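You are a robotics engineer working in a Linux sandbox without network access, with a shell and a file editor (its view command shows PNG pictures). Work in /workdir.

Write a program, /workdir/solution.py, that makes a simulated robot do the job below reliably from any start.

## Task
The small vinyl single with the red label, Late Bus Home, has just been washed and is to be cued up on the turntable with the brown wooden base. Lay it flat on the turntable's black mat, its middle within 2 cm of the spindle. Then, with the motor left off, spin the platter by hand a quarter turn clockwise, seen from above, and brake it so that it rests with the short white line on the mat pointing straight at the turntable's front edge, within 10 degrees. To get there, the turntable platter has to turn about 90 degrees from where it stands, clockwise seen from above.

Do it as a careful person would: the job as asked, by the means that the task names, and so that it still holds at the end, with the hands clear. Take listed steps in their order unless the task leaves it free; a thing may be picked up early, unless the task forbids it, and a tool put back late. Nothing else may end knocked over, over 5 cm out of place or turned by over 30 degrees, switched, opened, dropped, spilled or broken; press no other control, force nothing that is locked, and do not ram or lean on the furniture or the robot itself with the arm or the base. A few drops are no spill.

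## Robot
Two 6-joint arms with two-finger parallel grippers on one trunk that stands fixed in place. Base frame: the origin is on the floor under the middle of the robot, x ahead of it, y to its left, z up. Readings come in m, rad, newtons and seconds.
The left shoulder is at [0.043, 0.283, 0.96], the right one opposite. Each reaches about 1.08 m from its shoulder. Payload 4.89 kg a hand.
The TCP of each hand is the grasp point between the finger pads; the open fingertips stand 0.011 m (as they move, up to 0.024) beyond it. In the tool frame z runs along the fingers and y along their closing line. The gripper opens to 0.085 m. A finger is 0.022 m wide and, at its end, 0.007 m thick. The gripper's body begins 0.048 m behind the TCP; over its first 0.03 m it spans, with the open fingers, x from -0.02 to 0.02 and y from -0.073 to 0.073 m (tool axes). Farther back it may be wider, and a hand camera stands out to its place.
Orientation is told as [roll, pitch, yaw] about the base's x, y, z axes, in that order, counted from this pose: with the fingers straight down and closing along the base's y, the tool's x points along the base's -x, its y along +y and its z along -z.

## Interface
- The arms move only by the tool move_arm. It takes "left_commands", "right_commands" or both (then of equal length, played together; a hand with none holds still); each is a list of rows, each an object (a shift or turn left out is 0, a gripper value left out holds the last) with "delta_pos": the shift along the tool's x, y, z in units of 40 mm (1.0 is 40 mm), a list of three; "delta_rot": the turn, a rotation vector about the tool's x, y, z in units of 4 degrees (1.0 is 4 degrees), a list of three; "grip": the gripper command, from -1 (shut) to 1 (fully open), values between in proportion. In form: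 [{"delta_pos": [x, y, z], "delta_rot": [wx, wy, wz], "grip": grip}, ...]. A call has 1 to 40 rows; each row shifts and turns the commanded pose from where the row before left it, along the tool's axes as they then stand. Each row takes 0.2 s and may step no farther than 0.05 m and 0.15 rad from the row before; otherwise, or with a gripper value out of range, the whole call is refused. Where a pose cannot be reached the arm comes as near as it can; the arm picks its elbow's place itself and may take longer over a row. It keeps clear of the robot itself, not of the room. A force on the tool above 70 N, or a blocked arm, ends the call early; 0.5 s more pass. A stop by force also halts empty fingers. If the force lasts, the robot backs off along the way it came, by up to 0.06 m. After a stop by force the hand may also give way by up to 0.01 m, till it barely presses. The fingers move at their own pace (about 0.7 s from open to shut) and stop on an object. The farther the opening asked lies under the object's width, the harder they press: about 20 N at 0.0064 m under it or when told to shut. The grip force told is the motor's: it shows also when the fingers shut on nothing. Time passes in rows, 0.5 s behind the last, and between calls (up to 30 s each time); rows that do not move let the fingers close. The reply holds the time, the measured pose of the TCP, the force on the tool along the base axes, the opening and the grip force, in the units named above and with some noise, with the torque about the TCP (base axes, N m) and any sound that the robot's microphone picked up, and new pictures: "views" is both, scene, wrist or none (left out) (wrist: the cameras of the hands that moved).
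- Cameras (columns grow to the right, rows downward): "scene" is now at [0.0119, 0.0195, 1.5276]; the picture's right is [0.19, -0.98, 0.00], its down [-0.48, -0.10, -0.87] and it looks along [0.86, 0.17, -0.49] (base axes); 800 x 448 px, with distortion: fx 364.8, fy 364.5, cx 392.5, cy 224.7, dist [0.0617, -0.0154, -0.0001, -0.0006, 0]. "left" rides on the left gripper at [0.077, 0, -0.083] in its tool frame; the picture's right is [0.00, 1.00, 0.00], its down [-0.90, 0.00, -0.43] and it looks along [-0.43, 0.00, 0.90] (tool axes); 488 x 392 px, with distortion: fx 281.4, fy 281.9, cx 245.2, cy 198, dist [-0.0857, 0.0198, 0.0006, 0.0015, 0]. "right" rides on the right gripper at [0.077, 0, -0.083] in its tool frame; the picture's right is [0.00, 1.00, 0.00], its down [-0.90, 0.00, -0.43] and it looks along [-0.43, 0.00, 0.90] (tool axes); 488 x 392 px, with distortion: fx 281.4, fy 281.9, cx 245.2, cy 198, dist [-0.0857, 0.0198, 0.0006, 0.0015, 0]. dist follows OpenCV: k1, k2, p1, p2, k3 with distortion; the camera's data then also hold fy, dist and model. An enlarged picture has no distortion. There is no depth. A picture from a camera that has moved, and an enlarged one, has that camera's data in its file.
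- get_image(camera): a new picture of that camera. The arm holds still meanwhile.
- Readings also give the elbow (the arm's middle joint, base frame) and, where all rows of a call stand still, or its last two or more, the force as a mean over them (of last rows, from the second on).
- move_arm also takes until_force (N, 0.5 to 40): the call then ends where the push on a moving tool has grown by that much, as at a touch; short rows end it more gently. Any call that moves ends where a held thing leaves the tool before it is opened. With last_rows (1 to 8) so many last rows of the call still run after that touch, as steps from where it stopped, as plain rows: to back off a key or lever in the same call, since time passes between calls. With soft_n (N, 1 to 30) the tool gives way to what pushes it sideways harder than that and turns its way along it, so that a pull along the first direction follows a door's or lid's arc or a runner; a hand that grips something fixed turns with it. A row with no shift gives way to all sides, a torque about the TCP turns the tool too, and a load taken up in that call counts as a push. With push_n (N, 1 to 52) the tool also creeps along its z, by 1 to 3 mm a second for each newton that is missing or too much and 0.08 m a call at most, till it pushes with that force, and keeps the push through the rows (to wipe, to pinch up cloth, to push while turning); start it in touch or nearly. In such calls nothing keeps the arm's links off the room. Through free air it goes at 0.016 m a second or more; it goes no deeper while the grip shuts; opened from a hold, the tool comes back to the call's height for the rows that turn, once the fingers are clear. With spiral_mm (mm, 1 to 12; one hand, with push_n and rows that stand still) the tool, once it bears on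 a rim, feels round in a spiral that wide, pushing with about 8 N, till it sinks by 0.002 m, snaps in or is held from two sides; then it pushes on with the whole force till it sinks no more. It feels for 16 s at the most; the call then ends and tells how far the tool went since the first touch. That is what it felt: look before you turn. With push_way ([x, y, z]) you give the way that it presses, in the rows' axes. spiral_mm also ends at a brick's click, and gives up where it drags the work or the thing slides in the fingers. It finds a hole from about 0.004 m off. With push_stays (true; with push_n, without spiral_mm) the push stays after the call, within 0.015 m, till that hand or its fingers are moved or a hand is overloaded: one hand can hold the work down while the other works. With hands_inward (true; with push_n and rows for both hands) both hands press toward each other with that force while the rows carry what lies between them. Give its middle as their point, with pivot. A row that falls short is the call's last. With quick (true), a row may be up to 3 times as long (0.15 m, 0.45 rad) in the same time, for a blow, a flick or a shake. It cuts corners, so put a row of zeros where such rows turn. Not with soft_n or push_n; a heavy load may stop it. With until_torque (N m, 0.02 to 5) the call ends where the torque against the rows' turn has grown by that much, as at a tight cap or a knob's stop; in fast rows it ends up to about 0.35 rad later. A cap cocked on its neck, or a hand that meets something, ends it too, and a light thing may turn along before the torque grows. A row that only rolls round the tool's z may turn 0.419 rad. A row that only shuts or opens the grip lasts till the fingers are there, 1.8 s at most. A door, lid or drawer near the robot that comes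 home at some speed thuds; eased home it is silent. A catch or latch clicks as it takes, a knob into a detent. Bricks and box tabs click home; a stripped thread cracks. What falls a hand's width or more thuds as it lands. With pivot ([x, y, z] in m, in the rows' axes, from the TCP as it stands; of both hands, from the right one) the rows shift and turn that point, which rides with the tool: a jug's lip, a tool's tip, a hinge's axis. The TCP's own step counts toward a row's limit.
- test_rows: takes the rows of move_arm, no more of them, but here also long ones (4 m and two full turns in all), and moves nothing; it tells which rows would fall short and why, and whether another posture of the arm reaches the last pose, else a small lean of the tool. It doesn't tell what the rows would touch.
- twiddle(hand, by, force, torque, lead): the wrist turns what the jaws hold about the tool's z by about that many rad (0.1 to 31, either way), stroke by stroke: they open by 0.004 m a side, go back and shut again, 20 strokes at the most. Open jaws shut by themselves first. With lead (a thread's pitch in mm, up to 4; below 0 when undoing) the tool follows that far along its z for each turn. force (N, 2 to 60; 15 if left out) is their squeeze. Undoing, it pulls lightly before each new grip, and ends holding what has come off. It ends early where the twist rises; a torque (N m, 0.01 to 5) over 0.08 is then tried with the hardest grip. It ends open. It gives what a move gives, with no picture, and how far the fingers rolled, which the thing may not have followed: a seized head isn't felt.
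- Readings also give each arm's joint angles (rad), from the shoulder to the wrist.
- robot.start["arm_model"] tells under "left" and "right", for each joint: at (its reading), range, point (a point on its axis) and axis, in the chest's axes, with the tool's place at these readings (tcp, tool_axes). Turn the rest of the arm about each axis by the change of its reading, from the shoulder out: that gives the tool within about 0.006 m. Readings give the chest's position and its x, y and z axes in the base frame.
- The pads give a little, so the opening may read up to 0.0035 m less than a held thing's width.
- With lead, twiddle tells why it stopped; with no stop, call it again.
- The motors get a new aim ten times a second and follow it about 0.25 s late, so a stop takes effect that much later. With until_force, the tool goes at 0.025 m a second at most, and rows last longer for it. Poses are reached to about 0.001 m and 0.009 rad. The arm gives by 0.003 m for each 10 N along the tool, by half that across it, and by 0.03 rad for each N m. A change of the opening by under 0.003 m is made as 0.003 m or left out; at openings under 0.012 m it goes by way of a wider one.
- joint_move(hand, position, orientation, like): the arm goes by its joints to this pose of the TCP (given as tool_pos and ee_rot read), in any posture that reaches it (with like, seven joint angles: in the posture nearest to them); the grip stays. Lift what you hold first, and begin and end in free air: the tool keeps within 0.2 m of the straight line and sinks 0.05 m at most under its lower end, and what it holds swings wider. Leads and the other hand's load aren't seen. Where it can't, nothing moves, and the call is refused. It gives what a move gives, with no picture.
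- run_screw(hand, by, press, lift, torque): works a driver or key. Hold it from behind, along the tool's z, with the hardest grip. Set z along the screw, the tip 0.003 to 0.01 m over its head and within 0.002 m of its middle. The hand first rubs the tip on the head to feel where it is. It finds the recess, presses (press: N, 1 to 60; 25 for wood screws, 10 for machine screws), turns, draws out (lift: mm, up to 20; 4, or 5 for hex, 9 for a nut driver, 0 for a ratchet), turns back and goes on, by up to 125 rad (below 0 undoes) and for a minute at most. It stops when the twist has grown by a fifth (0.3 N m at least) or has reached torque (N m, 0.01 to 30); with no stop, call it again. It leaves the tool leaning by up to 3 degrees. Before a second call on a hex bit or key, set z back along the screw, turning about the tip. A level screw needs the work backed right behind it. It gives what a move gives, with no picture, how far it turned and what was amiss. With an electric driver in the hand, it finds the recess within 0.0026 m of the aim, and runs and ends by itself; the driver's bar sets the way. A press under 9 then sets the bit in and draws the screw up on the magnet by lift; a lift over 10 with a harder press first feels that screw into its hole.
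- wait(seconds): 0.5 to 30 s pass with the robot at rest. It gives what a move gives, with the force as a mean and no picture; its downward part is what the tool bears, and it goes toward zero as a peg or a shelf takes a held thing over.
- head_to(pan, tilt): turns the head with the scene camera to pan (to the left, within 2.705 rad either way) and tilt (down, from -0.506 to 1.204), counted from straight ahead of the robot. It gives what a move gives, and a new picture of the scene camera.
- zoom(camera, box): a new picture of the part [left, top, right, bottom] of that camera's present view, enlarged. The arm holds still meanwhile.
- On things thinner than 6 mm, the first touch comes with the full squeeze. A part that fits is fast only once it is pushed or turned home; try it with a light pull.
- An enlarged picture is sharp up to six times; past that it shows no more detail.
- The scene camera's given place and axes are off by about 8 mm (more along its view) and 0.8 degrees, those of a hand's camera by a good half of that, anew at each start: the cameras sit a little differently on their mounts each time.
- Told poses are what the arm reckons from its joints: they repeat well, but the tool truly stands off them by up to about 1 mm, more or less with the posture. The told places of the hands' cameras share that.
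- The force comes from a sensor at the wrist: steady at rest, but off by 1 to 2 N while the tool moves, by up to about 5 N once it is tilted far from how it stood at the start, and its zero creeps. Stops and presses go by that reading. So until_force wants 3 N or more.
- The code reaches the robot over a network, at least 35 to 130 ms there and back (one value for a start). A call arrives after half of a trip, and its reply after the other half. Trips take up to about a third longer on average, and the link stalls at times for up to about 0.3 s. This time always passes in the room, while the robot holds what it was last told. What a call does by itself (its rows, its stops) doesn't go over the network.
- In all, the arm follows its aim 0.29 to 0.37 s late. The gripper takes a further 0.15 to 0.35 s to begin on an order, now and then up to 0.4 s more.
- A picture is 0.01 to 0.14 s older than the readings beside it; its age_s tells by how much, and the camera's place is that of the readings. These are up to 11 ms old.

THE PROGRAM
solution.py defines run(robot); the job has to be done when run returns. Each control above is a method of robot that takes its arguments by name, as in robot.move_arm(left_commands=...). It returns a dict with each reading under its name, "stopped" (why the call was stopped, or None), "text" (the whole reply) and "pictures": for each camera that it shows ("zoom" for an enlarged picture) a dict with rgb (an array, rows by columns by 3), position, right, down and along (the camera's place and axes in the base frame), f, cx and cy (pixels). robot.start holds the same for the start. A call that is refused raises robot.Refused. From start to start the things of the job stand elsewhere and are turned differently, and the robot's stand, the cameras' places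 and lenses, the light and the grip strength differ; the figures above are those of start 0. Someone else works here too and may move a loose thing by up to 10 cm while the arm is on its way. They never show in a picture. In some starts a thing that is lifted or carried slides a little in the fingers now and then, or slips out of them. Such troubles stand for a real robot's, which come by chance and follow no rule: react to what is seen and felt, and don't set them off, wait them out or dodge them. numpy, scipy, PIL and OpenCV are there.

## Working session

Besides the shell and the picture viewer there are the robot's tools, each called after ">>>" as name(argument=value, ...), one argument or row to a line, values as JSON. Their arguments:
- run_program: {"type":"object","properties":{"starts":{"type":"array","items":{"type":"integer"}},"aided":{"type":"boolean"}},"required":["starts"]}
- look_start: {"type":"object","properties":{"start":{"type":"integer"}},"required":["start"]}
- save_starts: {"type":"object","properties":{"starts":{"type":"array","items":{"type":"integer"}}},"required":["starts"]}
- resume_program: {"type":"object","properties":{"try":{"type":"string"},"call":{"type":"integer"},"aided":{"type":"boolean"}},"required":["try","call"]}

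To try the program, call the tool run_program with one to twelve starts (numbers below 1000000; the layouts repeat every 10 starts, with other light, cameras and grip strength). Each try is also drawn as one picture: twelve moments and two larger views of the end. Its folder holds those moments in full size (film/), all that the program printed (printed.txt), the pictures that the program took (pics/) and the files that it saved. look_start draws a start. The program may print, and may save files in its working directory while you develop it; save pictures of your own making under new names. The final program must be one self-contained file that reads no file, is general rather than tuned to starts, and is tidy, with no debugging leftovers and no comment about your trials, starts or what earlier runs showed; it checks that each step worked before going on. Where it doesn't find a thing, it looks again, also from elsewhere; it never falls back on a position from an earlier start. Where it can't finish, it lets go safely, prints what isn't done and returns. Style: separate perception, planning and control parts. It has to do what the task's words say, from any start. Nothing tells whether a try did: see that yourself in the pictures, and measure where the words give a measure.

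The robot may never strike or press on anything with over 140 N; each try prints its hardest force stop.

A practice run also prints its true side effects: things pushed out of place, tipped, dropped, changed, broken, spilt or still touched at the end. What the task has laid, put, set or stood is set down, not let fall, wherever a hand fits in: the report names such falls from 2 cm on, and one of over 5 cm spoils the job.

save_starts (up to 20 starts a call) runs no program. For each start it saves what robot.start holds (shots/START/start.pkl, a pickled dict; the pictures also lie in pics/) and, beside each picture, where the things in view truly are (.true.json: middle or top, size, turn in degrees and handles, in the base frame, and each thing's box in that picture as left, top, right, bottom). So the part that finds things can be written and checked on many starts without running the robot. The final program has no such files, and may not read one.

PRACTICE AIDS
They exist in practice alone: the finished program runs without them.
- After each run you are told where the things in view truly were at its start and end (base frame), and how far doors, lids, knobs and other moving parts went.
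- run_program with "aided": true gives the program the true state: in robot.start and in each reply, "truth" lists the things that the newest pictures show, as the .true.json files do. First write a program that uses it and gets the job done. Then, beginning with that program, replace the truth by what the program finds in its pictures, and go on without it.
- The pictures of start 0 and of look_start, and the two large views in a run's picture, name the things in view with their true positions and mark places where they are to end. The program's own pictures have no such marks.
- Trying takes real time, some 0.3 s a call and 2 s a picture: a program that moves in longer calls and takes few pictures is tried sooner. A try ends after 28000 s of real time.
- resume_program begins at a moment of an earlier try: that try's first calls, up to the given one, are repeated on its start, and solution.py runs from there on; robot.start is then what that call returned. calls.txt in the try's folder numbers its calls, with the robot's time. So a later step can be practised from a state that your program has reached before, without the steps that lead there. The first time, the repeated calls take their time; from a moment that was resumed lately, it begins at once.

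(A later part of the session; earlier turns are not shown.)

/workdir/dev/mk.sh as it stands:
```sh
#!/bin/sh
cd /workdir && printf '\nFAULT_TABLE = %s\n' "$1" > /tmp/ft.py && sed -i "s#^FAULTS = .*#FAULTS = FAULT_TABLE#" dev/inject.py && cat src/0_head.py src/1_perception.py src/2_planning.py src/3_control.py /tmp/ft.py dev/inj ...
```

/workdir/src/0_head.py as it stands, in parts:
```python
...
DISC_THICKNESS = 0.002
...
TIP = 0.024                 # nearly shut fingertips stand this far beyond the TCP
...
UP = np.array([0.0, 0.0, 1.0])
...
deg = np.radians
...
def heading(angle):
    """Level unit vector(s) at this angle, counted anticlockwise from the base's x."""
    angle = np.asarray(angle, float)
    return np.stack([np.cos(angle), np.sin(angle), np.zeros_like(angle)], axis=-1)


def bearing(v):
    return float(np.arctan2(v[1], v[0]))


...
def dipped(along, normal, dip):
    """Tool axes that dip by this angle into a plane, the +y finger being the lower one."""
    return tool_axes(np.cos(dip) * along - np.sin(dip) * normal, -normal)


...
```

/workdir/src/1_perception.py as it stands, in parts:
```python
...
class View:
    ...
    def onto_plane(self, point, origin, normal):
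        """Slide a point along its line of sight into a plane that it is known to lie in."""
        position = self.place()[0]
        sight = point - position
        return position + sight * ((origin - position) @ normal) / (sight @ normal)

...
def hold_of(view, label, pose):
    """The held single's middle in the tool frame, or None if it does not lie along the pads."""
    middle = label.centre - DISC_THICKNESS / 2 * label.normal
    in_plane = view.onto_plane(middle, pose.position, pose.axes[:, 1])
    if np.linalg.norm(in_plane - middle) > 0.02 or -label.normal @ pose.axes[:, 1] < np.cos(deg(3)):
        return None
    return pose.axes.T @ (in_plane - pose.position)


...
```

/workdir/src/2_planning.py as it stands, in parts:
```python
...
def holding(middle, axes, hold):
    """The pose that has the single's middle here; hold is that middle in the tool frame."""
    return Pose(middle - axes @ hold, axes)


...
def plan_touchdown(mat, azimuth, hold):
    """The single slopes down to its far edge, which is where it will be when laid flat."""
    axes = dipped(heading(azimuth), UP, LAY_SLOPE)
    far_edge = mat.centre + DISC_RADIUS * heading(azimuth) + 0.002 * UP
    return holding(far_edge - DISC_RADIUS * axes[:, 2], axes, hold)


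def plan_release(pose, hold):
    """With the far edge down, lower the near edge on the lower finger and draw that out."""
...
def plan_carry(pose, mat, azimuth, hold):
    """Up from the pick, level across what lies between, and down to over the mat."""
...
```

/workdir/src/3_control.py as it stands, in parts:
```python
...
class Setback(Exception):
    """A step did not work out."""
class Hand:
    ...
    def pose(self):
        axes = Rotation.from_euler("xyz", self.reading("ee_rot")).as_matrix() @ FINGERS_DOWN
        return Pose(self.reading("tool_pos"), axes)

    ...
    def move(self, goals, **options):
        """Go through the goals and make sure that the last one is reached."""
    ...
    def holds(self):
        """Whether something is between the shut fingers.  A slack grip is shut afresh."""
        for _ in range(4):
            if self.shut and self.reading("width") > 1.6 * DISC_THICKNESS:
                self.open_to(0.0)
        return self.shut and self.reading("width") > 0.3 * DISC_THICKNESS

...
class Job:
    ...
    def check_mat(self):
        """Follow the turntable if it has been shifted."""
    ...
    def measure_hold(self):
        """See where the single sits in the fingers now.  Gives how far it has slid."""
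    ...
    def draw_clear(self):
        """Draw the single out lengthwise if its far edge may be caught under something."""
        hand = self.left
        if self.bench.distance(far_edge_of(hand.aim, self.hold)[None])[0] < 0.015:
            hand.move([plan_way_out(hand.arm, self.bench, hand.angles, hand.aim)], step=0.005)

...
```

```bash
cd /workdir; cat src/2_planning.py
```

```text
# ======================================================================================
# Planning
# ======================================================================================

ENTRY_OPENING = 0.022
RELEASE_OPENING = 0.016
GRIP_DEPTH = 0.034          # how far the rim goes in between the pads
LAY_SLOPE = deg(25)
CARRY_HEIGHT = 0.120        # of the single's middle over the mat
STROKE_RADIUS = 0.112       # on the bare mat, outside the single

# The shapes of the two machines and what flanks them, as upright blocks: middle x and y,
# half-length, half-width, rounding, top.  x runs to the back and y to the left, counted
# from the middle of the machine's platter top.
WASHER_SHAPE = [
    (-0.020, -0.030, 0.140, 0.150, 0.000, -0.015),      # deck
    (0.000, 0.000, 0.000, 0.000, 0.043, 0.000),         # platter
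    (0.000, 0.000, 0.000, 0.000, 0.012, 0.013),         # cone
    (-0.125, 0.028, 0.015, 0.073, 0.003, 0.003),        # switches
    (0.000, -0.135, 0.070, 0.010, 0.000, 0.022),        # wand
    (0.040, -0.135, 0.000, 0.000, 0.014, 0.045),        # wand's post
    (0.080, 0.093, 0.020, 0.023, 0.000, 0.060),         # bottle
    (-0.050, 0.430, 0.100, 0.265, 0.000, -0.027),       # machines to the left
]
TURNTABLE_SHAPE = [
    (-0.005, -0.039, 0.165, 0.206, 0.000, -PLATTER_HEIGHT),     # deck
    (0.000, 0.000, 0.000, 0.000, PLATTER_RADIUS, 0.000),        # platter
    (0.000, 0.000, 0.000, 0.000, 0.012, 0.013),         # spindle
    (-0.135, 0.140, 0.000, 0.000, 0.016, -0.002),       # motor switch
    (-0.135, -0.140, 0.000, 0.000, 0.016, -0.002),      # speed switch
    (0.025, -0.200, 0.105, 0.020, 0.000, 0.060),        # tone arm
    (0.000, -0.550, 0.200, 0.250, 0.000, 0.090),        # machine to the right
    (0.000, 0.000, 3.000, 3.000, 0.000, -0.094),        # bench top
    (1.230, 0.000, 1.000, 3.000, 0.000, 2.000),         # shelves
]


class Bench:
    """What stands on the bench, placed by the single's first seat and by the mat."""

    def __init__(self, washer, mat, front):
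        self.axes = np.array([-heading(front), -heading(front + np.pi / 2), UP])
        blocks = []
        for origin, shape in ((washer, WASHER_SHAPE), (mat, TURNTABLE_SHAPE)):
            x, y, z = self.axes @ origin
            blocks += [np.add(block, (x, y, 0, 0, 0, z)) for block in shape]
        self.blocks = np.array(blocks)

    def distance(self, points):
        """Each point's distance from the nearest block; below zero inside one."""
        local = (points @ self.axes.T)[:, None]
        beside = np.abs(local[..., :2] - self.blocks[:, :2]) - self.blocks[:, 2:4]
        beside = (np.linalg.norm(np.maximum(beside, 0), axis=-1)
                  + np.minimum(beside.max(axis=-1), 0) - self.blocks[:, 4])
        above = local[..., 2] - self.blocks[:, 5]
        outside = np.hypot(np.maximum(beside, 0), np.maximum(above, 0))
        return (outside + np.minimum(np.maximum(beside, above), 0)).min(axis=1)


def gripper_balls(opening):
    """Balls (x, y, z, radius in the tool frame) that together cover the gripper."""
    finger = [(0.0, 0.007, 0.0), (0.0065, 0.011, 0.0), (0.010, 0.013, 0.0), (0.020, 0.013, 0.0),
              (0.030, 0.013, 0.0), (0.038, 0.013, 0.0), (0.049, 0.023, 0.007),
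              (0.071, 0.036, 0.008), (0.088 + opening / 4, 0.056 - opening / 3, 0.008)]
    balls = [(x, side * (opening / 2 + out), TIP - back, radius) for back, out, radius in finger
             for side in (-1, 1) for x in (-FINGER_WIDTH / 2, 0, FINGER_WIDTH / 2)]
    balls += [(0, 0, z, 0.048) for z in (-0.09, -0.13, -0.17, -0.21)]
    return np.array(balls + [(0.080, 0, -0.095, 0.034)])


class Arm:
    """One arm's kinematics, to tell beforehand whether a path is in reach and clear."""

    def __init__(self, start, side):
        self.model = {key: np.array(value) for key, value in start["arm_model"][side].items()}
        self.chest = Pose(np.array(start["chest position"]), np.array(start["chest axes"]).T)

    def forward(self, angles):
        """The tool's pose, and a point and the axis of each joint."""
        turn, shift, points, axes = self.chest.axes, self.chest.position, [], []
        model = self.model
        for point, axis, change in zip(model["point"], model["axis"], angles - model["at"]):
            points.append(turn @ point + shift)
            axes.append(turn @ axis)
            turn = turn @ rotation(axis * change)
            shift = points[-1] - turn @ point
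        pose = Pose(turn @ model["tcp"] + shift, turn @ model["tool_axes"].T)
        return pose, np.array(points), np.array(axes)

    def solve(self, goal, angles):
        """Joint angles near the given ones that reach the goal with ease, or None."""
        for _ in range(20):
            pose, points, axes = self.forward(angles)
            error = np.r_[goal.position - pose.position,
                          pose.axes @ rotation_between(pose.axes, goal.axes)]
            if np.abs(error).max() < 2e-4:
                low, high = self.model["range"].T
                free = (np.minimum(angles - low, high - angles) > 0.08) | (low == high)
                return angles if free.all() and abs(np.sin(angles[5])) > 0.12 else None
            jacobian = np.vstack([np.cross(axes, pose.position - points).T, axes.T])
            change = jacobian.T @ np.linalg.solve(jacobian @ jacobian.T + 1e-5 * np.eye(6), error)
            angles = angles + change * min(1.0, 0.2 / np.abs(change).max())
        return None

    def room(self, bench, angles, goals, opening):
        """The least room that arm and hand have on this path; -inf if out of reach."""
        balls, least = gripper_balls(opening), np.inf
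        for pose in steps_along(self.forward(angles)[0], goals, 0.03, 0.12):
            angles = self.solve(pose, angles)
            if angles is None:
                return -np.inf
            _, joints, axes = self.forward(angles)
            wrist = pose.position - 0.242 * pose.axes[:, 2]
            links = np.vstack([np.linspace(joints[3], joints[4], 8), joints[5], wrist,
                               joints[5] + 0.015 * axes[4]])
            hand = pose.position + balls[:, :3] @ pose.axes.T
            least = min(least, np.min(bench.distance(links)) - 0.052,
                        np.min(bench.distance(hand) - balls[:, 3]))
        return least


def look_pose(point, azimuth, dip, distance, jaws_upright):
    """A pose from which the hand's camera sees the point from this distance."""
    along = np.cos(dip) * heading(azimuth) - np.sin(dip) * UP
    axes = tool_axes(along, -UP if jaws_upright else heading(azimuth + np.pi / 2))
    sight = np.array([-np.sin(deg(16)), 0.0, np.cos(deg(16))])
    return Pose(point - axes @ (HAND_CAMERA + distance * sight), axes)


def plan_looks(label, mat):
    """Poses for the left hand's camera from well apart, and whether each faces the mat."""
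    return [(False, look_pose(label.centre, deg(0), deg(85), 0.27, False)),
            (True, look_pose(mat.centre, deg(-30), deg(55), 0.36, False)),
            (True, look_pose(mat.centre, deg(-70), deg(50), 0.36, True)),
            (False, look_pose(label.centre, deg(-60), deg(55), 0.27, True)),
            (False, look_pose(label.centre, deg(-90), deg(35), 0.27, True))]


def on_pad(point, depth, axes, opening):
    """The pose that has this point on the lower finger's pad, so far in from its tip."""
    return Pose(point + (depth - TIP) * axes[:, 2] - opening / 2 * axes[:, 1], axes)


def swung(pivot, along, normal, length, angle):
    """Where the near edge gets to when it is raised by this angle about a far pivot."""
    return pivot + length * (np.sin(angle) * normal - np.cos(angle) * along)


def disc_points(middle, axes):
    """Points on a single that lies along the pads of a tool with these axes."""
    spokes = Circle(middle, -axes[:, 1]).spokes(36)
    return middle + np.vstack([radius * spokes for radius in (0.04, 0.06, DISC_RADIUS)])


@dataclass
class Pick:
    approach: list          # down to over a spot just outside the rim
    dive: list              # the lower fingertip sinks below the rim
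    scoop: list             # it slides in under the rim
    level: list             # it raises the rim until the single lies along the pads

    @property
    def poses(self):
        return self.approach + self.dive + self.scoop + self.level


def plan_pick(bench, label, azimuth, dip):
    """Take the single by its rim, the fingers pointing this way and dipping this much."""
    normal, along = label.normal, label.spoke(azimuth)
    rim = label.centre - DISC_THICKNESS * normal - DISC_RADIUS * along
    slope = dip - deg(11)
    entry, grip = dipped(along, normal, dip), dipped(along, normal, slope)

    for lever in np.arange(0.125, 2 * DISC_RADIUS + 0.001, 0.005):
        raised = swung(rim + (lever + 0.004) * along, along, normal, lever, slope)
        if bench.distance(disc_points(raised + DISC_RADIUS * grip[:, 2], grip)).min() > -0.002:
            break

    outside = rim - 0.012 * along
    above = on_pad(outside + 0.030 * normal, 0.0, entry, ENTRY_OPENING)
    return Pick(
        approach=[above.shifted(0.05 * UP - 0.03 * along), above],
        dive=[on_pad(outside - 0.0045 * normal, 0.0, entry, ENTRY_OPENING)],
        scoop=[on_pad(rim, 0.0045 / np.sin(dip), entry, ENTRY_OPENING),
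               on_pad(rim + (GRIP_DEPTH * np.sin(dip) - 0.0045) * normal + 0.004 * along,
                      GRIP_DEPTH, entry, ENTRY_OPENING)],
        level=[on_pad(raised, GRIP_DEPTH, grip, DISC_THICKNESS)])


def choose_pick(arm, bench, angles, label):
    """The first pick with ample room, else the roomiest that is clear at all, or None."""
    best, most = None, 0.0005
    for azimuth in deg([-90, -75, -60, -45, -30, -15, 0, -100, 15, 30, 45, 60]):
        for dip in deg([25, 32, 20, 40]):
            pick = plan_pick(bench, label, azimuth, dip)
            room = arm.room(bench, angles, pick.poses, ENTRY_OPENING)
            if room > 0.002:
                return pick
            if room > most:
                best, most = pick, room
    return best


def holding(middle, axes, hold):
    """The pose that has the single's middle here; hold is that middle in the tool frame."""
    return Pose(middle - axes @ hold, axes)


def far_edge_of(pose, hold):
    """Where the held single ends, straight ahead of the fingers."""
    return pose.position + (hold[2] + DISC_RADIUS) * pose.axes[:, 2]


def plan_touchdown(mat, azimuth, hold):
    """The single slopes down to its far edge, which is where it will be when laid flat."""
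    axes = dipped(heading(azimuth), UP, LAY_SLOPE)
    far_edge = mat.centre + DISC_RADIUS * heading(azimuth) + 0.002 * UP
    return holding(far_edge - DISC_RADIUS * axes[:, 2], axes, hold)


def plan_release(pose, hold):
    """With the far edge down, lower the near edge on the lower finger and draw that out."""
    along = heading(bearing(pose.axes[:, 2]))
    pivot = far_edge_of(pose, hold) - 0.002 * UP
    held_depth = TIP + DISC_RADIUS - hold[2]
    poses = [on_pad(swung(pivot, along, UP, 2 * DISC_RADIUS, deg(slope)), min(depth, held_depth),
                    dipped(along, UP, deg(dip)), RELEASE_OPENING)
             for slope, depth, dip in ((20, GRIP_DEPTH, 28), (12, 0.016, 34), (6, 0.010, 39),
                                       (3.6, 0.005, 40))]
    return poses + [poses[-1].shifted(-0.018 * along)]


def plan_carry(pose, mat, azimuth, hold):
    """Up from the pick, level across what lies between, and down to over the mat."""
    hover = plan_touchdown(mat, azimuth, hold).shifted(0.02 * UP)
    height = mat.centre[2] + CARRY_HEIGHT
    start, end = (np.append((p.position + p.axes @ hold)[:2], height) for p in (pose, hover))
    return [holding(start, dipped(heading(bearing(pose.axes[:, 2])), UP, deg(18)), hold),
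            holding(end, hover.axes, hold), hover]


def choose_lay(arm, bench, angles, pose, mat, hold):
    """The fingers' heading for the lay that leaves the arm enough room, or None."""
    for azimuth in deg([-90, -75, -60, -45, -30, -15, 0]):
        touchdown = plan_touchdown(mat, azimuth, hold)
        path = plan_carry(pose, mat, azimuth, hold) + [touchdown] + plan_release(touchdown, hold)
        if arm.room(bench, angles, path, RELEASE_OPENING) > 0.0:
            return azimuth
    return None


def plan_descent(arm, bench, angles, pose, hold):
    """Straight down until the held single, or else the arm, is about to touch."""
    for _ in range(60):
        lower = pose.shifted(-0.004 * UP)
        disc = disc_points(lower.position + lower.axes @ hold, lower.axes)
        if bench.distance(disc).min() < 0 or arm.room(bench, angles, [lower], 0.0) < 0.004:
            break
        pose = lower
    return pose


def plan_way_out(arm, bench, angles, pose):
    """Back along the fingers, as far as there is room."""
    for length in (0.05, 0.04, 0.03, 0.02, 0.01):
        back = pose.shifted(-length * pose.axes[:, 2])
        if arm.room(bench, angles, [back], ENTRY_OPENING) > 0.006:
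            return back
    return pose


def lies_within(label, mat):
    """Whether the whole single is over the mat."""
    return np.linalg.norm((label.centre - mat.centre)[:2]) < MAT_RADIUS - DISC_RADIUS


def upright(tip, yaw):
    """Shut fingers straight down with their tips here, the hand turned by yaw."""
    return Pose(tip + TIP * UP, rotation(yaw * UP) @ FINGERS_DOWN)


def plan_nudge(label, mat):
    """A fingertip on the mat pushes a single that leans on the spindle until it drops."""
    yaw = bearing(mat.centre - label.centre)
    behind = (DISC_RADIUS + FINGER_WIDTH / 2) * heading(yaw)
    start = np.append(label.centre[:2], mat.centre[2]) - behind - 0.006 * heading(yaw)
    return [upright(tip, wrap(2 * yaw) / 2) for tip in (start, mat.centre - behind)]


def plan_stroke(mat, clockwise):
    """An arc on the mat's near side; the hand turns along, so that the tip does not slip."""
    near = bearing(-mat.centre)
    count = int(np.ceil(abs(clockwise) / deg(3)))
    return [upright(mat.centre + STROKE_RADIUS * heading(angle), wrap(angle - np.pi))
            for angle in near + np.linspace(clockwise / 2, -clockwise / 2, count + 1)]
```

```bash
cd /workdir; cat src/3_control.py; cat dev/inject.py
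```

```text
# ======================================================================================
# Control
# ======================================================================================

PARKED = {"left": Pose(np.array([0.45, 0.48, 1.2]), FINGERS_DOWN),
          "right": Pose(np.array([0.45, -0.48, 1.2]), FINGERS_DOWN)}
HEAD_SWEEP = [(0.0, 0.6), (0.45, 0.6), (-0.45, 0.6), (0.0, 0.9), (0.9, 0.7), (-0.9, 0.7)]
VANTAGES = [Pose(np.array([0.6, y, 1.22]), rotation([0, -deg(20), 0]) @ FINGERS_DOWN)
            for y in (0.45, 0.15, -0.15)]
ATTEMPTS = 8
STILL = {"delta_pos": [0, 0, 0], "delta_rot": [0, 0, 0]}


class Setback(Exception):
    """A step did not work out."""


class Hand:
    """One arm and its gripper.  aim is the pose last asked for, pose the one measured."""

    def __init__(self, robot, side):
        self.robot, self.side = robot, side
        self.arm = Arm(robot.start, side)
        self.reply = robot.start
        self.aim = self.pose
        self.shut = False

    def reading(self, name):
        return np.asarray(self.reply[f"{self.side}_{name}"], float)

    @property
    def pose(self):
        axes = Rotation.from_euler("xyz", self.reading("ee_rot")).as_matrix() @ FINGERS_DOWN
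        return Pose(self.reading("tool_pos"), axes)

    @property
    def angles(self):
        return self.reading("joint angles")

    def send(self, rows, **options):
        try:
            self.reply = self.robot.move_arm(**{f"{self.side}_commands": rows}, **options)
        except self.robot.Refused as refusal:
            self.aim = self.pose
            raise Setback(f"the {self.side} arm refused a move: {refusal}") from refusal

    def follow(self, goals, step=0.04, turn=0.12, rest=0, **options):
        """Go through the goals.  False if the move was stopped on the way."""
        poses = [self.aim] + steps_along(self.aim, goals, step, turn)
        rows = [{"delta_pos": (a.axes.T @ (b.position - a.position) / 0.04).tolist(),
                 "delta_rot": (rotation_between(a.axes, b.axes) / deg(4)).tolist()}
                for a, b in zip(poses, poses[1:])] + [STILL] * rest
        for first in range(0, len(rows), 40):
            self.send(rows[first:first + 40], **options)
            if self.reply["stopped"]:
                self.aim = self.pose
                return False
        self.aim = poses[-1]
        return True

    def move(self, goals, **options):
        """Go through the goals and make sure that the last one is reached."""
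        for tolerance in (0.0025, 0.006):
            if not self.follow(goals, **options):
                raise Setback(f"the {self.side} hand was stopped: {self.reply['stopped']}")
            if (np.linalg.norm(self.pose.position - self.aim.position) < tolerance and
                    np.linalg.norm(rotation_between(self.pose.axes, self.aim.axes)) < 0.03):
                return
            self.aim, goals = self.pose, goals[-1:]
        raise Setback(f"the {self.side} hand fell short of its goal")

    def open_to(self, opening):
        self.send([{"grip": 2 * opening / FULL_OPENING - 1}])
        self.shut = opening == 0.0

    def holds(self):
        """Whether something is between the shut fingers.  A slack grip is shut afresh."""
        for _ in range(4):
            if self.shut and self.reading("width") > 1.6 * DISC_THICKNESS:
                self.open_to(0.0)
        return self.shut and self.reading("width") > 0.3 * DISC_THICKNESS

    def room(self, bench, goals, opening):
        return self.arm.room(bench, self.angles, goals, opening)

    def park(self):
        """Rise clear of the machines, then go to the side, out of the head's view."""
        parked = PARKED[self.side]
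        rise = parked.position[2] - 0.13 - self.aim.position[2]
        if rise > 0.005:
            self.move([self.aim.shifted(rise * UP)], step=0.025)
        if np.linalg.norm(parked.position - self.aim.position) > 0.005:
            self.move([parked])


class Eyes:
    """The head's camera and the left hand's."""

    def __init__(self, robot):
        self.robot = robot
        self.mounts = {camera: np.zeros(6) for camera in MOUNT_SPREAD}
        self.wide = None

    def turn(self, pan, tilt):
        reply = self.robot.head_to(pan=float(pan), tilt=float(tilt))
        self.wide = View(reply["pictures"]["scene"], "scene", self.mounts)
        return self.wide

    def face(self, point):
        sight = point - self.wide.told_position
        self.turn(bearing(sight), min(np.arccos(unit(sight)[2]) - np.pi / 2, 1.2))

    def zoom(self, middle, half_width):
        size = np.array(self.wide.rgb.shape[1::-1])
        half = np.minimum(half_width / size[0], 0.5) * size
        middle = np.clip(middle, half, size - half)
        box = [int(v) for v in (*(middle - half), *(middle + half))]
        reply = self.robot.zoom(camera="scene", box=box)
        return View(reply["pictures"]["zoom"], "scene", self.mounts)

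    def close_up(self, point, half_width):
        """An enlarged picture of the place, at least so many m to either side."""
        distance = np.linalg.norm(point - self.wide.told_position)
        half = half_width * self.wide.f / distance
        if not self.wide.shows(self.wide.project(point) + np.array([[-half], [half]]) * .5).all():
            self.face(point)
        return self.zoom(self.wide.project(point), half)

    def from_hand(self):
        return View(self.robot.get_image(camera="left")["pictures"]["left"], "left", self.mounts)

    def sweep(self):
        """One picture after another, plain and enlarged, as the head turns round the room."""
        for pan, tilt in HEAD_SWEEP:
            wide = self.turn(pan, tilt)
            yield wide
            yield self.zoom(wide.matrix[:2, 2], 0.55 * wide.f)

    def inspect(self, finder, point, half_width):
        """What the finder finds in a close-up, and that view; looks again if need be."""
        for widening in (1.0, 0.7, 1.5):
            view = self.close_up(point, widening * half_width)
            found = finder(view)
            if found is not None:
                return found, view
            self.face(point)
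        return None, view


class Job:
    """The steps of the task, each followed by its check."""

    def __init__(self, robot):
        self.robot = robot
        self.left, self.right = Hand(robot, "left"), Hand(robot, "right")
        self.eyes = Eyes(robot)
        self.label = self.mat = self.front = self.bench = None
        self.first_sight = None     # the label's outline while the single is on the washer
        self.hold = None            # the held single's middle in the tool frame

    # ---- Looking ---------------------------------------------------------------------

    def views_around(self):
        """Pictures of the room: from the head, then from the left hand, held high."""
        yield from self.eyes.sweep()
        self.left.open_to(FULL_OPENING)
        for pose in VANTAGES:
            self.left.move([pose], rest=2)
            yield self.eyes.from_hand()

    def search(self, finder, name):
        """Look round until the finder finds something."""
        found = next(filter(None, map(finder, self.views_around())), None)
        self.left.park()
        if found is None:
            raise Setback(f"{name} is not to be seen")
        return found

    def sight_label(self, point):
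        """The label as the head sees it near this point, or None."""
        return self.eyes.inspect(find_label, point, 0.19)[0]

    def sight_mat(self, point):
        found, _ = self.eyes.inspect(lambda view: find_mat(view, point, 0.12), point, 0.28)
        if found is None:
            raise Setback("the turntable's mat is no longer where it was")
        return found

    def measure_front(self):
        self.front, _ = self.eyes.inspect(lambda view: find_front(view, self.mat),
                                          self.mat.centre, 0.32)
        if self.front is None:
            raise Setback("the turntable's wooden front is not to be seen")

    def place_bench(self):
        seat = fit_circle([self.first_sight[1]], self.first_sight[0], LABEL_RADIUS).centre
        if np.linalg.norm(seat - self.label.centre) < 0.008:
            seat = self.label.centre
        self.bench = Bench(seat - DISC_THICKNESS * UP, self.mat.centre, self.front)

    def survey(self):
        """Find the single and the turntable, and measure them from several sides."""
        glimpse = self.search(find_label, "the single with the red label")
        labels = [self.sight_label(glimpse[0].centre) or glimpse]
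        self.label = labels[0][0]
        self.first_sight = self.first_sight or labels[0]
        rough = self.mat or self.search(lambda view: find_mat(view, self.label.centre, 0.7),
                                        "the turntable")[0]
        mats = [self.sight_mat(rough.centre)]
        self.mat = Circle(mats[0][0].centre, UP)
        self.measure_front()
        self.place_bench()

        self.left.open_to(FULL_OPENING)
        for at_mat, pose in plan_looks(self.label, self.mat):
            if self.left.room(self.bench, [pose], FULL_OPENING) > 0.02:
                self.left.move([pose], rest=2)
                view = self.eyes.from_hand()
                labels.append(find_label(view))
                mats.append(find_mat(view, self.mat.centre, 0.06) if at_mat else None)
        if not any(labels[1:]) or not any(mats[1:]):
            raise Setback("the hand's camera does not get to see both the single and the mat")
        labels.append(self.sight_label(self.label.centre))

        labels, mats = ([found[1] for found in finds if found] for finds in (labels, mats))
        label, mat, mounts, misfit = calibrate(self.label, labels, self.mat, mats)
        if misfit > 1.0:
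            raise Setback("the views of the single and the mat do not agree")
        self.label, self.mat = label, mat
        self.eyes.mounts.update(mounts)
        self.place_bench()

    def check_mat(self):
        """Follow the turntable if it has been shifted."""
        mat, outline = self.sight_mat(self.mat.centre)
        centre = outline.view.onto_plane(mat.centre, self.mat.centre, UP)
        if np.linalg.norm(centre - self.mat.centre) > 0.003:
            self.mat = Circle(centre, UP)
            self.measure_front()
            self.place_bench()

    def check_unmoved(self):
        found = find_label(self.eyes.from_hand()) or self.sight_label(self.label.centre)
        if found is None:
            raise Setback("the single is no longer where it was")
        centre = found[1].view.onto_plane(found[0].centre, self.label.centre, self.label.normal)
        if np.linalg.norm(centre - self.label.centre) > 0.005:
            raise Setback("the single has moved")

    def measure_hold(self):
        """See where the single sits in the fingers now.  Gives how far it has slid."""
        for _ in range(3):
            if not self.left.holds():
                raise Setback("the single has slipped out of the fingers")
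            pose = self.left.pose
            found, view = self.eyes.inspect(find_label, pose.position + pose.axes @ self.hold, 0.22)
            hold = found and hold_of(view, found[0], pose)
            if hold is not None:
                slid, self.hold = np.linalg.norm(hold - self.hold), hold
                return slid
            self.left.open_to(0.0)
        raise Setback("the single is not seen to lie along the fingers")

    def is_laid(self):
        """Whether the single is seen to lie flat round the spindle."""
        found, view = self.eyes.inspect(find_label, self.mat.centre, 0.22)
        if found is None:
            return False
        seat = self.mat.centre + DISC_THICKNESS * UP
        offset = np.linalg.norm(view.onto_plane(found[0].centre, seat, UP) - seat)
        return offset < 0.008 and found[0].tilt < deg(1.2)

    def turn_to_go(self):
        """The clockwise angle from the white line to the turntable's front."""
        line, _ = self.eyes.inspect(lambda view: find_line(view, self.mat), self.mat.centre, 0.24)
        if line is None:
            raise Setback("the white line is not to be seen")
        return wrap(line - self.front)

    # ---- Laying the single -----------------------------------------------------------

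    def take(self, pick):
        hand = self.left
        hand.open_to(ENTRY_OPENING)
        hand.move(pick.approach, rest=2)
        self.check_unmoved()
        if not hand.follow(pick.dive, step=0.005, until_force=5):
            if np.linalg.norm(hand.pose.position - pick.dive[-1].position) > 0.003:
                raise Setback("the finger met something beside the single")
        hand.move(pick.scoop, step=0.005, until_force=5)
        hand.move(pick.level, step=0.005, turn=0.05)
        self.hold = np.array([0.0, 0.0, TIP + DISC_RADIUS - GRIP_DEPTH])
        hand.open_to(0.0)
        if not hand.holds():
            raise Setback("the fingers shut without the single between them")
        hand.move([hand.aim.shifted(0.03 * UP)], step=0.015)

    def draw_clear(self):
        """Draw the single out lengthwise if its far edge may be caught under something."""
        hand = self.left
        if self.bench.distance(far_edge_of(hand.aim, self.hold)[None])[0] < 0.015:
            hand.move([plan_way_out(hand.arm, self.bench, hand.angles, hand.aim)], step=0.005)

    def set_down(self):
        hand = self.left
        self.draw_clear()
        self.measure_hold()
        self.check_mat()
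        azimuth = choose_lay(hand.arm, self.bench, hand.angles, hand.aim, self.mat, self.hold)
        if azimuth is None:
            raise Setback("the arm has no room to lay the single down")
        for pose, step in zip(plan_carry(hand.aim, self.mat, azimuth, self.hold),
                              (0.015, 0.025, 0.012)):
            if not hand.holds():
                raise Setback("the single has slipped out of the fingers")
            hand.move([pose], step=step, turn=0.06)
        self.measure_hold()
        for _ in range(4):
            touchdown = plan_touchdown(self.mat, azimuth, self.hold)
            hand.move([touchdown.shifted(0.008 * UP), touchdown], step=0.005)
            if self.measure_hold() < 0.0025:
                break
        self.release()
        hand.park()

    def release(self):
        hand = self.left
        poses = plan_release(hand.aim, self.hold)
        hand.open_to(RELEASE_OPENING)
        if not hand.follow(poses, step=0.004, turn=0.04, until_force=8):
            raise Setback("the hand met something while it lowered the single")

    def clear_hands(self):
        """Draw the empty left hand out from whatever it is under, and park both hands."""
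        hand = self.left
        if hand.shut:
            hand.open_to(ENTRY_OPENING)
        if self.bench and self.bench.distance(hand.aim.position[None])[0] < 0.1:
            way_out = plan_way_out(hand.arm, self.bench, hand.angles, hand.aim)
            hand.follow([way_out], step=0.005, until_force=8)
        hand.park()
        self.right.park()

    def let_go(self):
        """Set the single down, if it is still held, on what is under it; clear the hands."""
        hand = self.left
        if hand.holds():
            lowest = plan_descent(hand.arm, self.bench, hand.angles, hand.aim, self.hold)
            hand.follow([lowest], step=0.004, until_force=4)
            with suppress(Setback):
                self.release()
        self.clear_hands()

    def touch_mat(self, pose):
        """Set the right hand's shut fingertips on the mat.  Gives the shift that it took."""
        hand = self.right
        hand.open_to(0.0)
        hand.move([pose.shifted(0.08 * UP), pose.shifted(0.010 * UP)])
        if hand.follow([pose.shifted(-0.010 * UP)], step=0.002, until_force=4):
            raise Setback("the fingertips did not meet the mat")
        return (hand.pose.position[2] - pose.position[2]) * UP

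    def nudge(self):
        hand = self.right
        self.left.park()
        start, end = plan_nudge(self.label, self.mat)
        shift = self.touch_mat(start)
        hand.follow([end.shifted(shift)], step=0.002, until_force=8)
        hand.move([hand.aim.shifted(0.01 * UP + 0.004 * unit(start.position - end.position))],
                  step=0.004)
        hand.park()

    def lay_single(self):
        hand = self.left
        if not hand.holds():
            self.clear_hands()
            self.survey()
            on_mat = lies_within(self.label, self.mat)
            if on_mat and self.is_laid():
                return
            pick = choose_pick(hand.arm, self.bench, hand.angles, self.label)
            if pick:
                self.take(pick)
            elif on_mat:
                self.nudge()
            else:
                raise Setback("there is no room to get a finger under the single")
        if hand.holds():
            self.set_down()
        if not self.is_laid():
            raise Setback("the single does not lie flat round the spindle")

    # ---- Turning the platter ---------------------------------------------------------

    def stroke(self, clockwise):
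        """Lead the platter round with a fingertip, hold it still, and lift off."""
        hand = self.right
        arc = plan_stroke(self.mat, clockwise)
        shift = self.touch_mat(arc[0])
        hand.follow([], rest=3, push_n=6)
        hand.follow([pose.shifted(shift) for pose in arc[1:]], rest=4, push_n=6)
        hand.aim = hand.pose
        hand.move([hand.aim.shifted(0.012 * UP)], step=0.003)
        hand.park()

    def turn_platter(self):
        self.clear_hands()
        self.check_mat()
        to_go = self.turn_to_go()
        if abs(to_go) > deg(3):
            self.stroke(np.clip(to_go, -deg(110), deg(110)))
            to_go = self.turn_to_go()
        self.robot.wait(seconds=2)
        if abs(to_go) > deg(3) or abs(self.turn_to_go() - to_go) > deg(1):
            raise Setback("the white line does not rest pointing at the front")

    # ---- The whole -------------------------------------------------------------------

    def persist(self, step):
        """Try a step until its checks pass; let go if they never do."""
        for _ in range(ATTEMPTS):
            try:
                step()
                return True
            except (Setback, self.robot.Refused) as setback:
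                print(f"Setback: {setback}.")
        try:
            self.let_go()
        except Setback as setback:
            print(f"The hands are not clear: {setback}.")
        return False


def run(robot):
    job = Job(robot)
    if not job.persist(job.lay_single):
        print("Not done: the single is not laid on the mat, and the platter is not turned.")
    elif not job.persist(job.turn_platter):
        print("Not done: the single is laid, but the white line is not set to the front.")
    elif not job.is_laid():
        print("Not done: the platter is turned, but the single no longer lies flat on it.")
    else:
        print("Done: the single lies on the mat and the white line points at the front.")


# ---------------- dev harness: forced faults -------------------------------------------
import os, re, pickle, traceback
np.set_printoptions(precision=3, suppress=True, linewidth=200)
START = int(re.search(r'start(\d+)', os.getcwd()).group(1))
LOG = open('log.txt', 'w')
def log(*a): print(*a, file=LOG, flush=True)
class Spy:
    def __init__(s, robot): s._r = robot; s.start = robot.start; s.Refused = robot.Refused; s.truth = None
    def __getattr__(s, name):
        def call(**kw):
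            r = getattr(s._r, name)(**kw)
            T = {t['name']: t for t in r.get('truth', [])[::-1]}
            vs = [t for t in r.get('truth', []) if t['name'] == 'vinyl single' and abs(t['centre'][2] - 0.821) > 0.002]
            v = vs[0] if vs else None; q = T.get('turntable platter'); s.truth = v or s.truth
            h = 'left' if 'left_commands' in kw else 'right' if 'right_commands' in kw else None
            fr = [f.name for f in traceback.extract_stack() if f.name not in ('call', 'send', 'run', '<module>', 'persist', '<lambda>')][-3:]
            log('/'.join(fr), r.get('time_s'), *( [h[0], r[h + '_tool_pos'], r[h + '_ft_force'], r[h + '_width']] if h else [name]), v and (v['centre'], v['tilt']), q and q['now'], (r.get('stopped') or '')[:70])
            return r
        return call
FAULTS = FAULT_TABLE
class Faulty(Job):
    fault = FAULTS.get(START); done = False
    def survey(self):
        global BLIND
        BLIND = bool(self.fault and self.fault[0] == 'blind')
        try: super().survey()
        finally: BLIND = False
        t = self.robot.truth
        log('SURVEY', self.label.centre, np.degrees(self.label.tilt).round(1), self.label.normal, 'truth', t and (t['centre'], t['tilt']), 'mat', self.mat.centre)
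    def drop(self):
        self.left.open_to(0.05); self.robot.wait(seconds=1)
        self.left.follow([self.left.aim.shifted(-0.04 * self.left.aim.axes[:, 2])]); self.left.open_to(0.0)
        raise Setback('forced drop')
    def stroke(self, clockwise):
        if self.fault and self.fault[0] == 'stroke' and not self.done:
            self.done = True; clockwise = clockwise + deg(self.fault[1])
        return super().stroke(clockwise)
    def set_down(self):
        if self.done and self.fault[0] == 'giveup': raise Setback('forced give-up')
        if self.done or not self.fault or self.fault[0] in ('stroke', 'blind'): return super().set_down()
        self.done = True; kind, arg = self.fault; hand = self.left
        rise, across, hover = plan_carry(hand.aim, self.mat, deg(-90), self.hold)
        if kind == 'drop':
            if arg >= 0: hand.move([rise], step=0.015)
            if arg > 0: hand.move([steps_along(rise, [across], 0.004, 1)[int(min(arg, 1) * 98)]], step=0.025)
            if arg > 1: hand.move([hover], step=0.012)
            self.drop()
        if kind == 'mislay':
            true = self.mat; self.mat = Circle(true.centre + [*arg, 0], UP)
            hand.move(plan_carry(hand.aim, self.mat, deg(-90), self.hold), step=0.02)
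            hand.move([plan_touchdown(self.mat, deg(-90), self.hold)], step=0.005)
            poses = plan_release(hand.aim, self.hold); hand.open_to(RELEASE_OPENING)
            hand.follow(poses[:2] + [poses[1].shifted([0, 0.03, 0])], step=0.004, turn=0.04, until_force=8)
            self.mat = true
        if kind == 'move':
            hand.move([hand.aim.shifted([*arg, 0.0])], step=0.01)
            self.drop()
        if kind == 'loosen':
            hand.move([rise], step=0.015)
            way = steps_along(rise, [across], 0.004, 1)
            hand.move([way[int(arg * (len(way) - 1))]], step=0.025)
            hand.open_to(0.012); self.robot.wait(seconds=0.5); hand.shut = True
            return super().set_down()
        if kind in ('abort', 'giveup'):
            hand.move([rise], step=0.015)
            hand.move([steps_along(rise, [across], 0.004, 1)[int(arg * 98)]], step=0.025)
            raise Setback('forced abort')
BLIND = False
_find_label = find_label
def find_label(view): return None if BLIND and view.camera == 'scene' else _find_label(view)
_choose = choose_pick
def choose_pick(arm, bench, angles, label):
    p = _choose(arm, bench, angles, label)
    pickle.dump((label.centre, label.normal, bench.blocks, angles), open('pick.pkl', 'wb'))
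    log('PICK', p and (np.degrees(bearing(p.dive[0].axes[:, 2])).round(), np.degrees(np.arcsin(-p.dive[0].axes[2, 2])).round(), arm.room(bench, angles, p.poses, ENTRY_OPENING)))
    return p
_run, Job = run, Faulty
def run(robot):
    print('FAULT', Faulty.fault)
    spy = Spy(robot); _run(spy)
```

```bash
cd /workdir && python3 - <<'EOF'
import re
def sub(path, old, new):
    s = open(path).read()
    assert s.count(old) == 1, (path, old[:60], s.count(old))
    open(path, 'w').write(s.replace(old, new))

sub('src/1_perception.py', '''    """The held single's middle in the tool frame, or None if it does not lie along the pads."""
    middle = label.centre - DISC_THICKNESS / 2 * label.normal
    in_plane = view.onto_plane(middle, pose.position, pose.axes[:, 1])
    if np.linalg.norm(in_plane - middle) > 0.02 or -label.normal @ pose.axes[:, 1] < np.cos(deg(3)):
        return None
    return pose.axes.T @ (in_plane - pose.position)
''', '''    """The held single's middle in the tool frame, with any droop taken out, or None."""
    tip, pads = pose.position + TIP * pose.axes[:, 2], -pose.axes[:, 1]
    droop = np.arccos(np.clip(label.normal @ pads, -1.0, 1.0))
    middle = label.centre - DISC_THICKNESS / 2 * label.normal
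    in_plane = view.onto_plane(middle, tip, pads if droop < deg(3) else label.normal)
    if np.linalg.norm(in_plane - middle) > 0.02 or droop > deg(20):
        return None
    x, y, z = pose.axes.T @ (in_plane - tip)
    return np.array([x, 0.0, TIP + np.hypot(y, z)])
''')

sub('src/2_planning.py', '''    """Up from the pick, level across what lies between, and down to over the mat."""
''', '''    """Three legs: up from the pick, level across what lies between, down to over the mat."""
''')
sub('src/2_planning.py', '''    return [holding(start, dipped(heading(bearing(pose.axes[:, 2])), UP, deg(18)), hold),
            holding(end, hover.axes, hold), hover]
''', '''    raised = holding(start, dipped(heading(bearing(pose.axes[:, 2])), UP, deg(18)), hold)
    return [[raised, holding(start, hover.axes, hold)], [holding(end, hover.axes, hold)], [hover]]
''')
sub('src/2_planning.py', '''        touchdown = plan_touchdown(mat, azimuth, hold)
        path = plan_carry(pose, mat, azimuth, hold) + [touchdown] + plan_release(touchdown, hold)
''', '''        carry = [goal for leg in plan_carry(pose, mat, azimuth, hold) for goal in leg]
        touchdown = plan_touchdown(mat, azimuth, hold)
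        path = carry + [touchdown] + plan_release(touchdown, hold)
''')
sub('src/3_control.py', '''        self.draw_clear()
        self.measure_hold()
        self.check_mat()
''', '''        self.draw_clear()
        self.check_mat()
''')
sub('src/3_control.py', '''        for pose, step in zip(plan_carry(hand.aim, self.mat, azimuth, self.hold),
                              (0.015, 0.025, 0.012)):
            if not hand.holds():
                raise Setback("the single has slipped out of the fingers")
            hand.move([pose], step=step, turn=0.06)
        self.measure_hold()
''', '''        for leg, step in enumerate((0.015, 0.025, 0.012)):
            goals = plan_carry(hand.aim, self.mat, azimuth, self.hold)[leg]
            hand.move(goals, step=step, turn=0.06)
            self.measure_hold()
''')
sub('src/3_control.py', '''raise Setback("the single is not seen to lie along the fingers")''', '''raise Setback("the single is not seen between the fingers")''')
sub('dev/inject.py', '''        rise, across, hover = plan_carry(hand.aim, self.mat, deg(-90), self.hold)
''', '''        (rise, _), (across,), (hover,) = plan_carry(hand.aim, self.mat, deg(-90), self.hold)
''')
sub('dev/inject.py', '''hand.move(plan_carry(hand.aim, self.mat, deg(-90), self.hold), step=0.02)''', '''hand.move(sum(plan_carry(hand.aim, self.mat, deg(-90), self.hold), []), step=0.02)''')
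EOF
sh dev/mk.sh "{420:('loosen',0.08),424:('loosen',0.55),425:('loosen',0.62),427:('loosen',0.78),407:('move',(-0.02,-0.05))}"; awk 'length>100' src/*.py; echo built
```

```text
built
```

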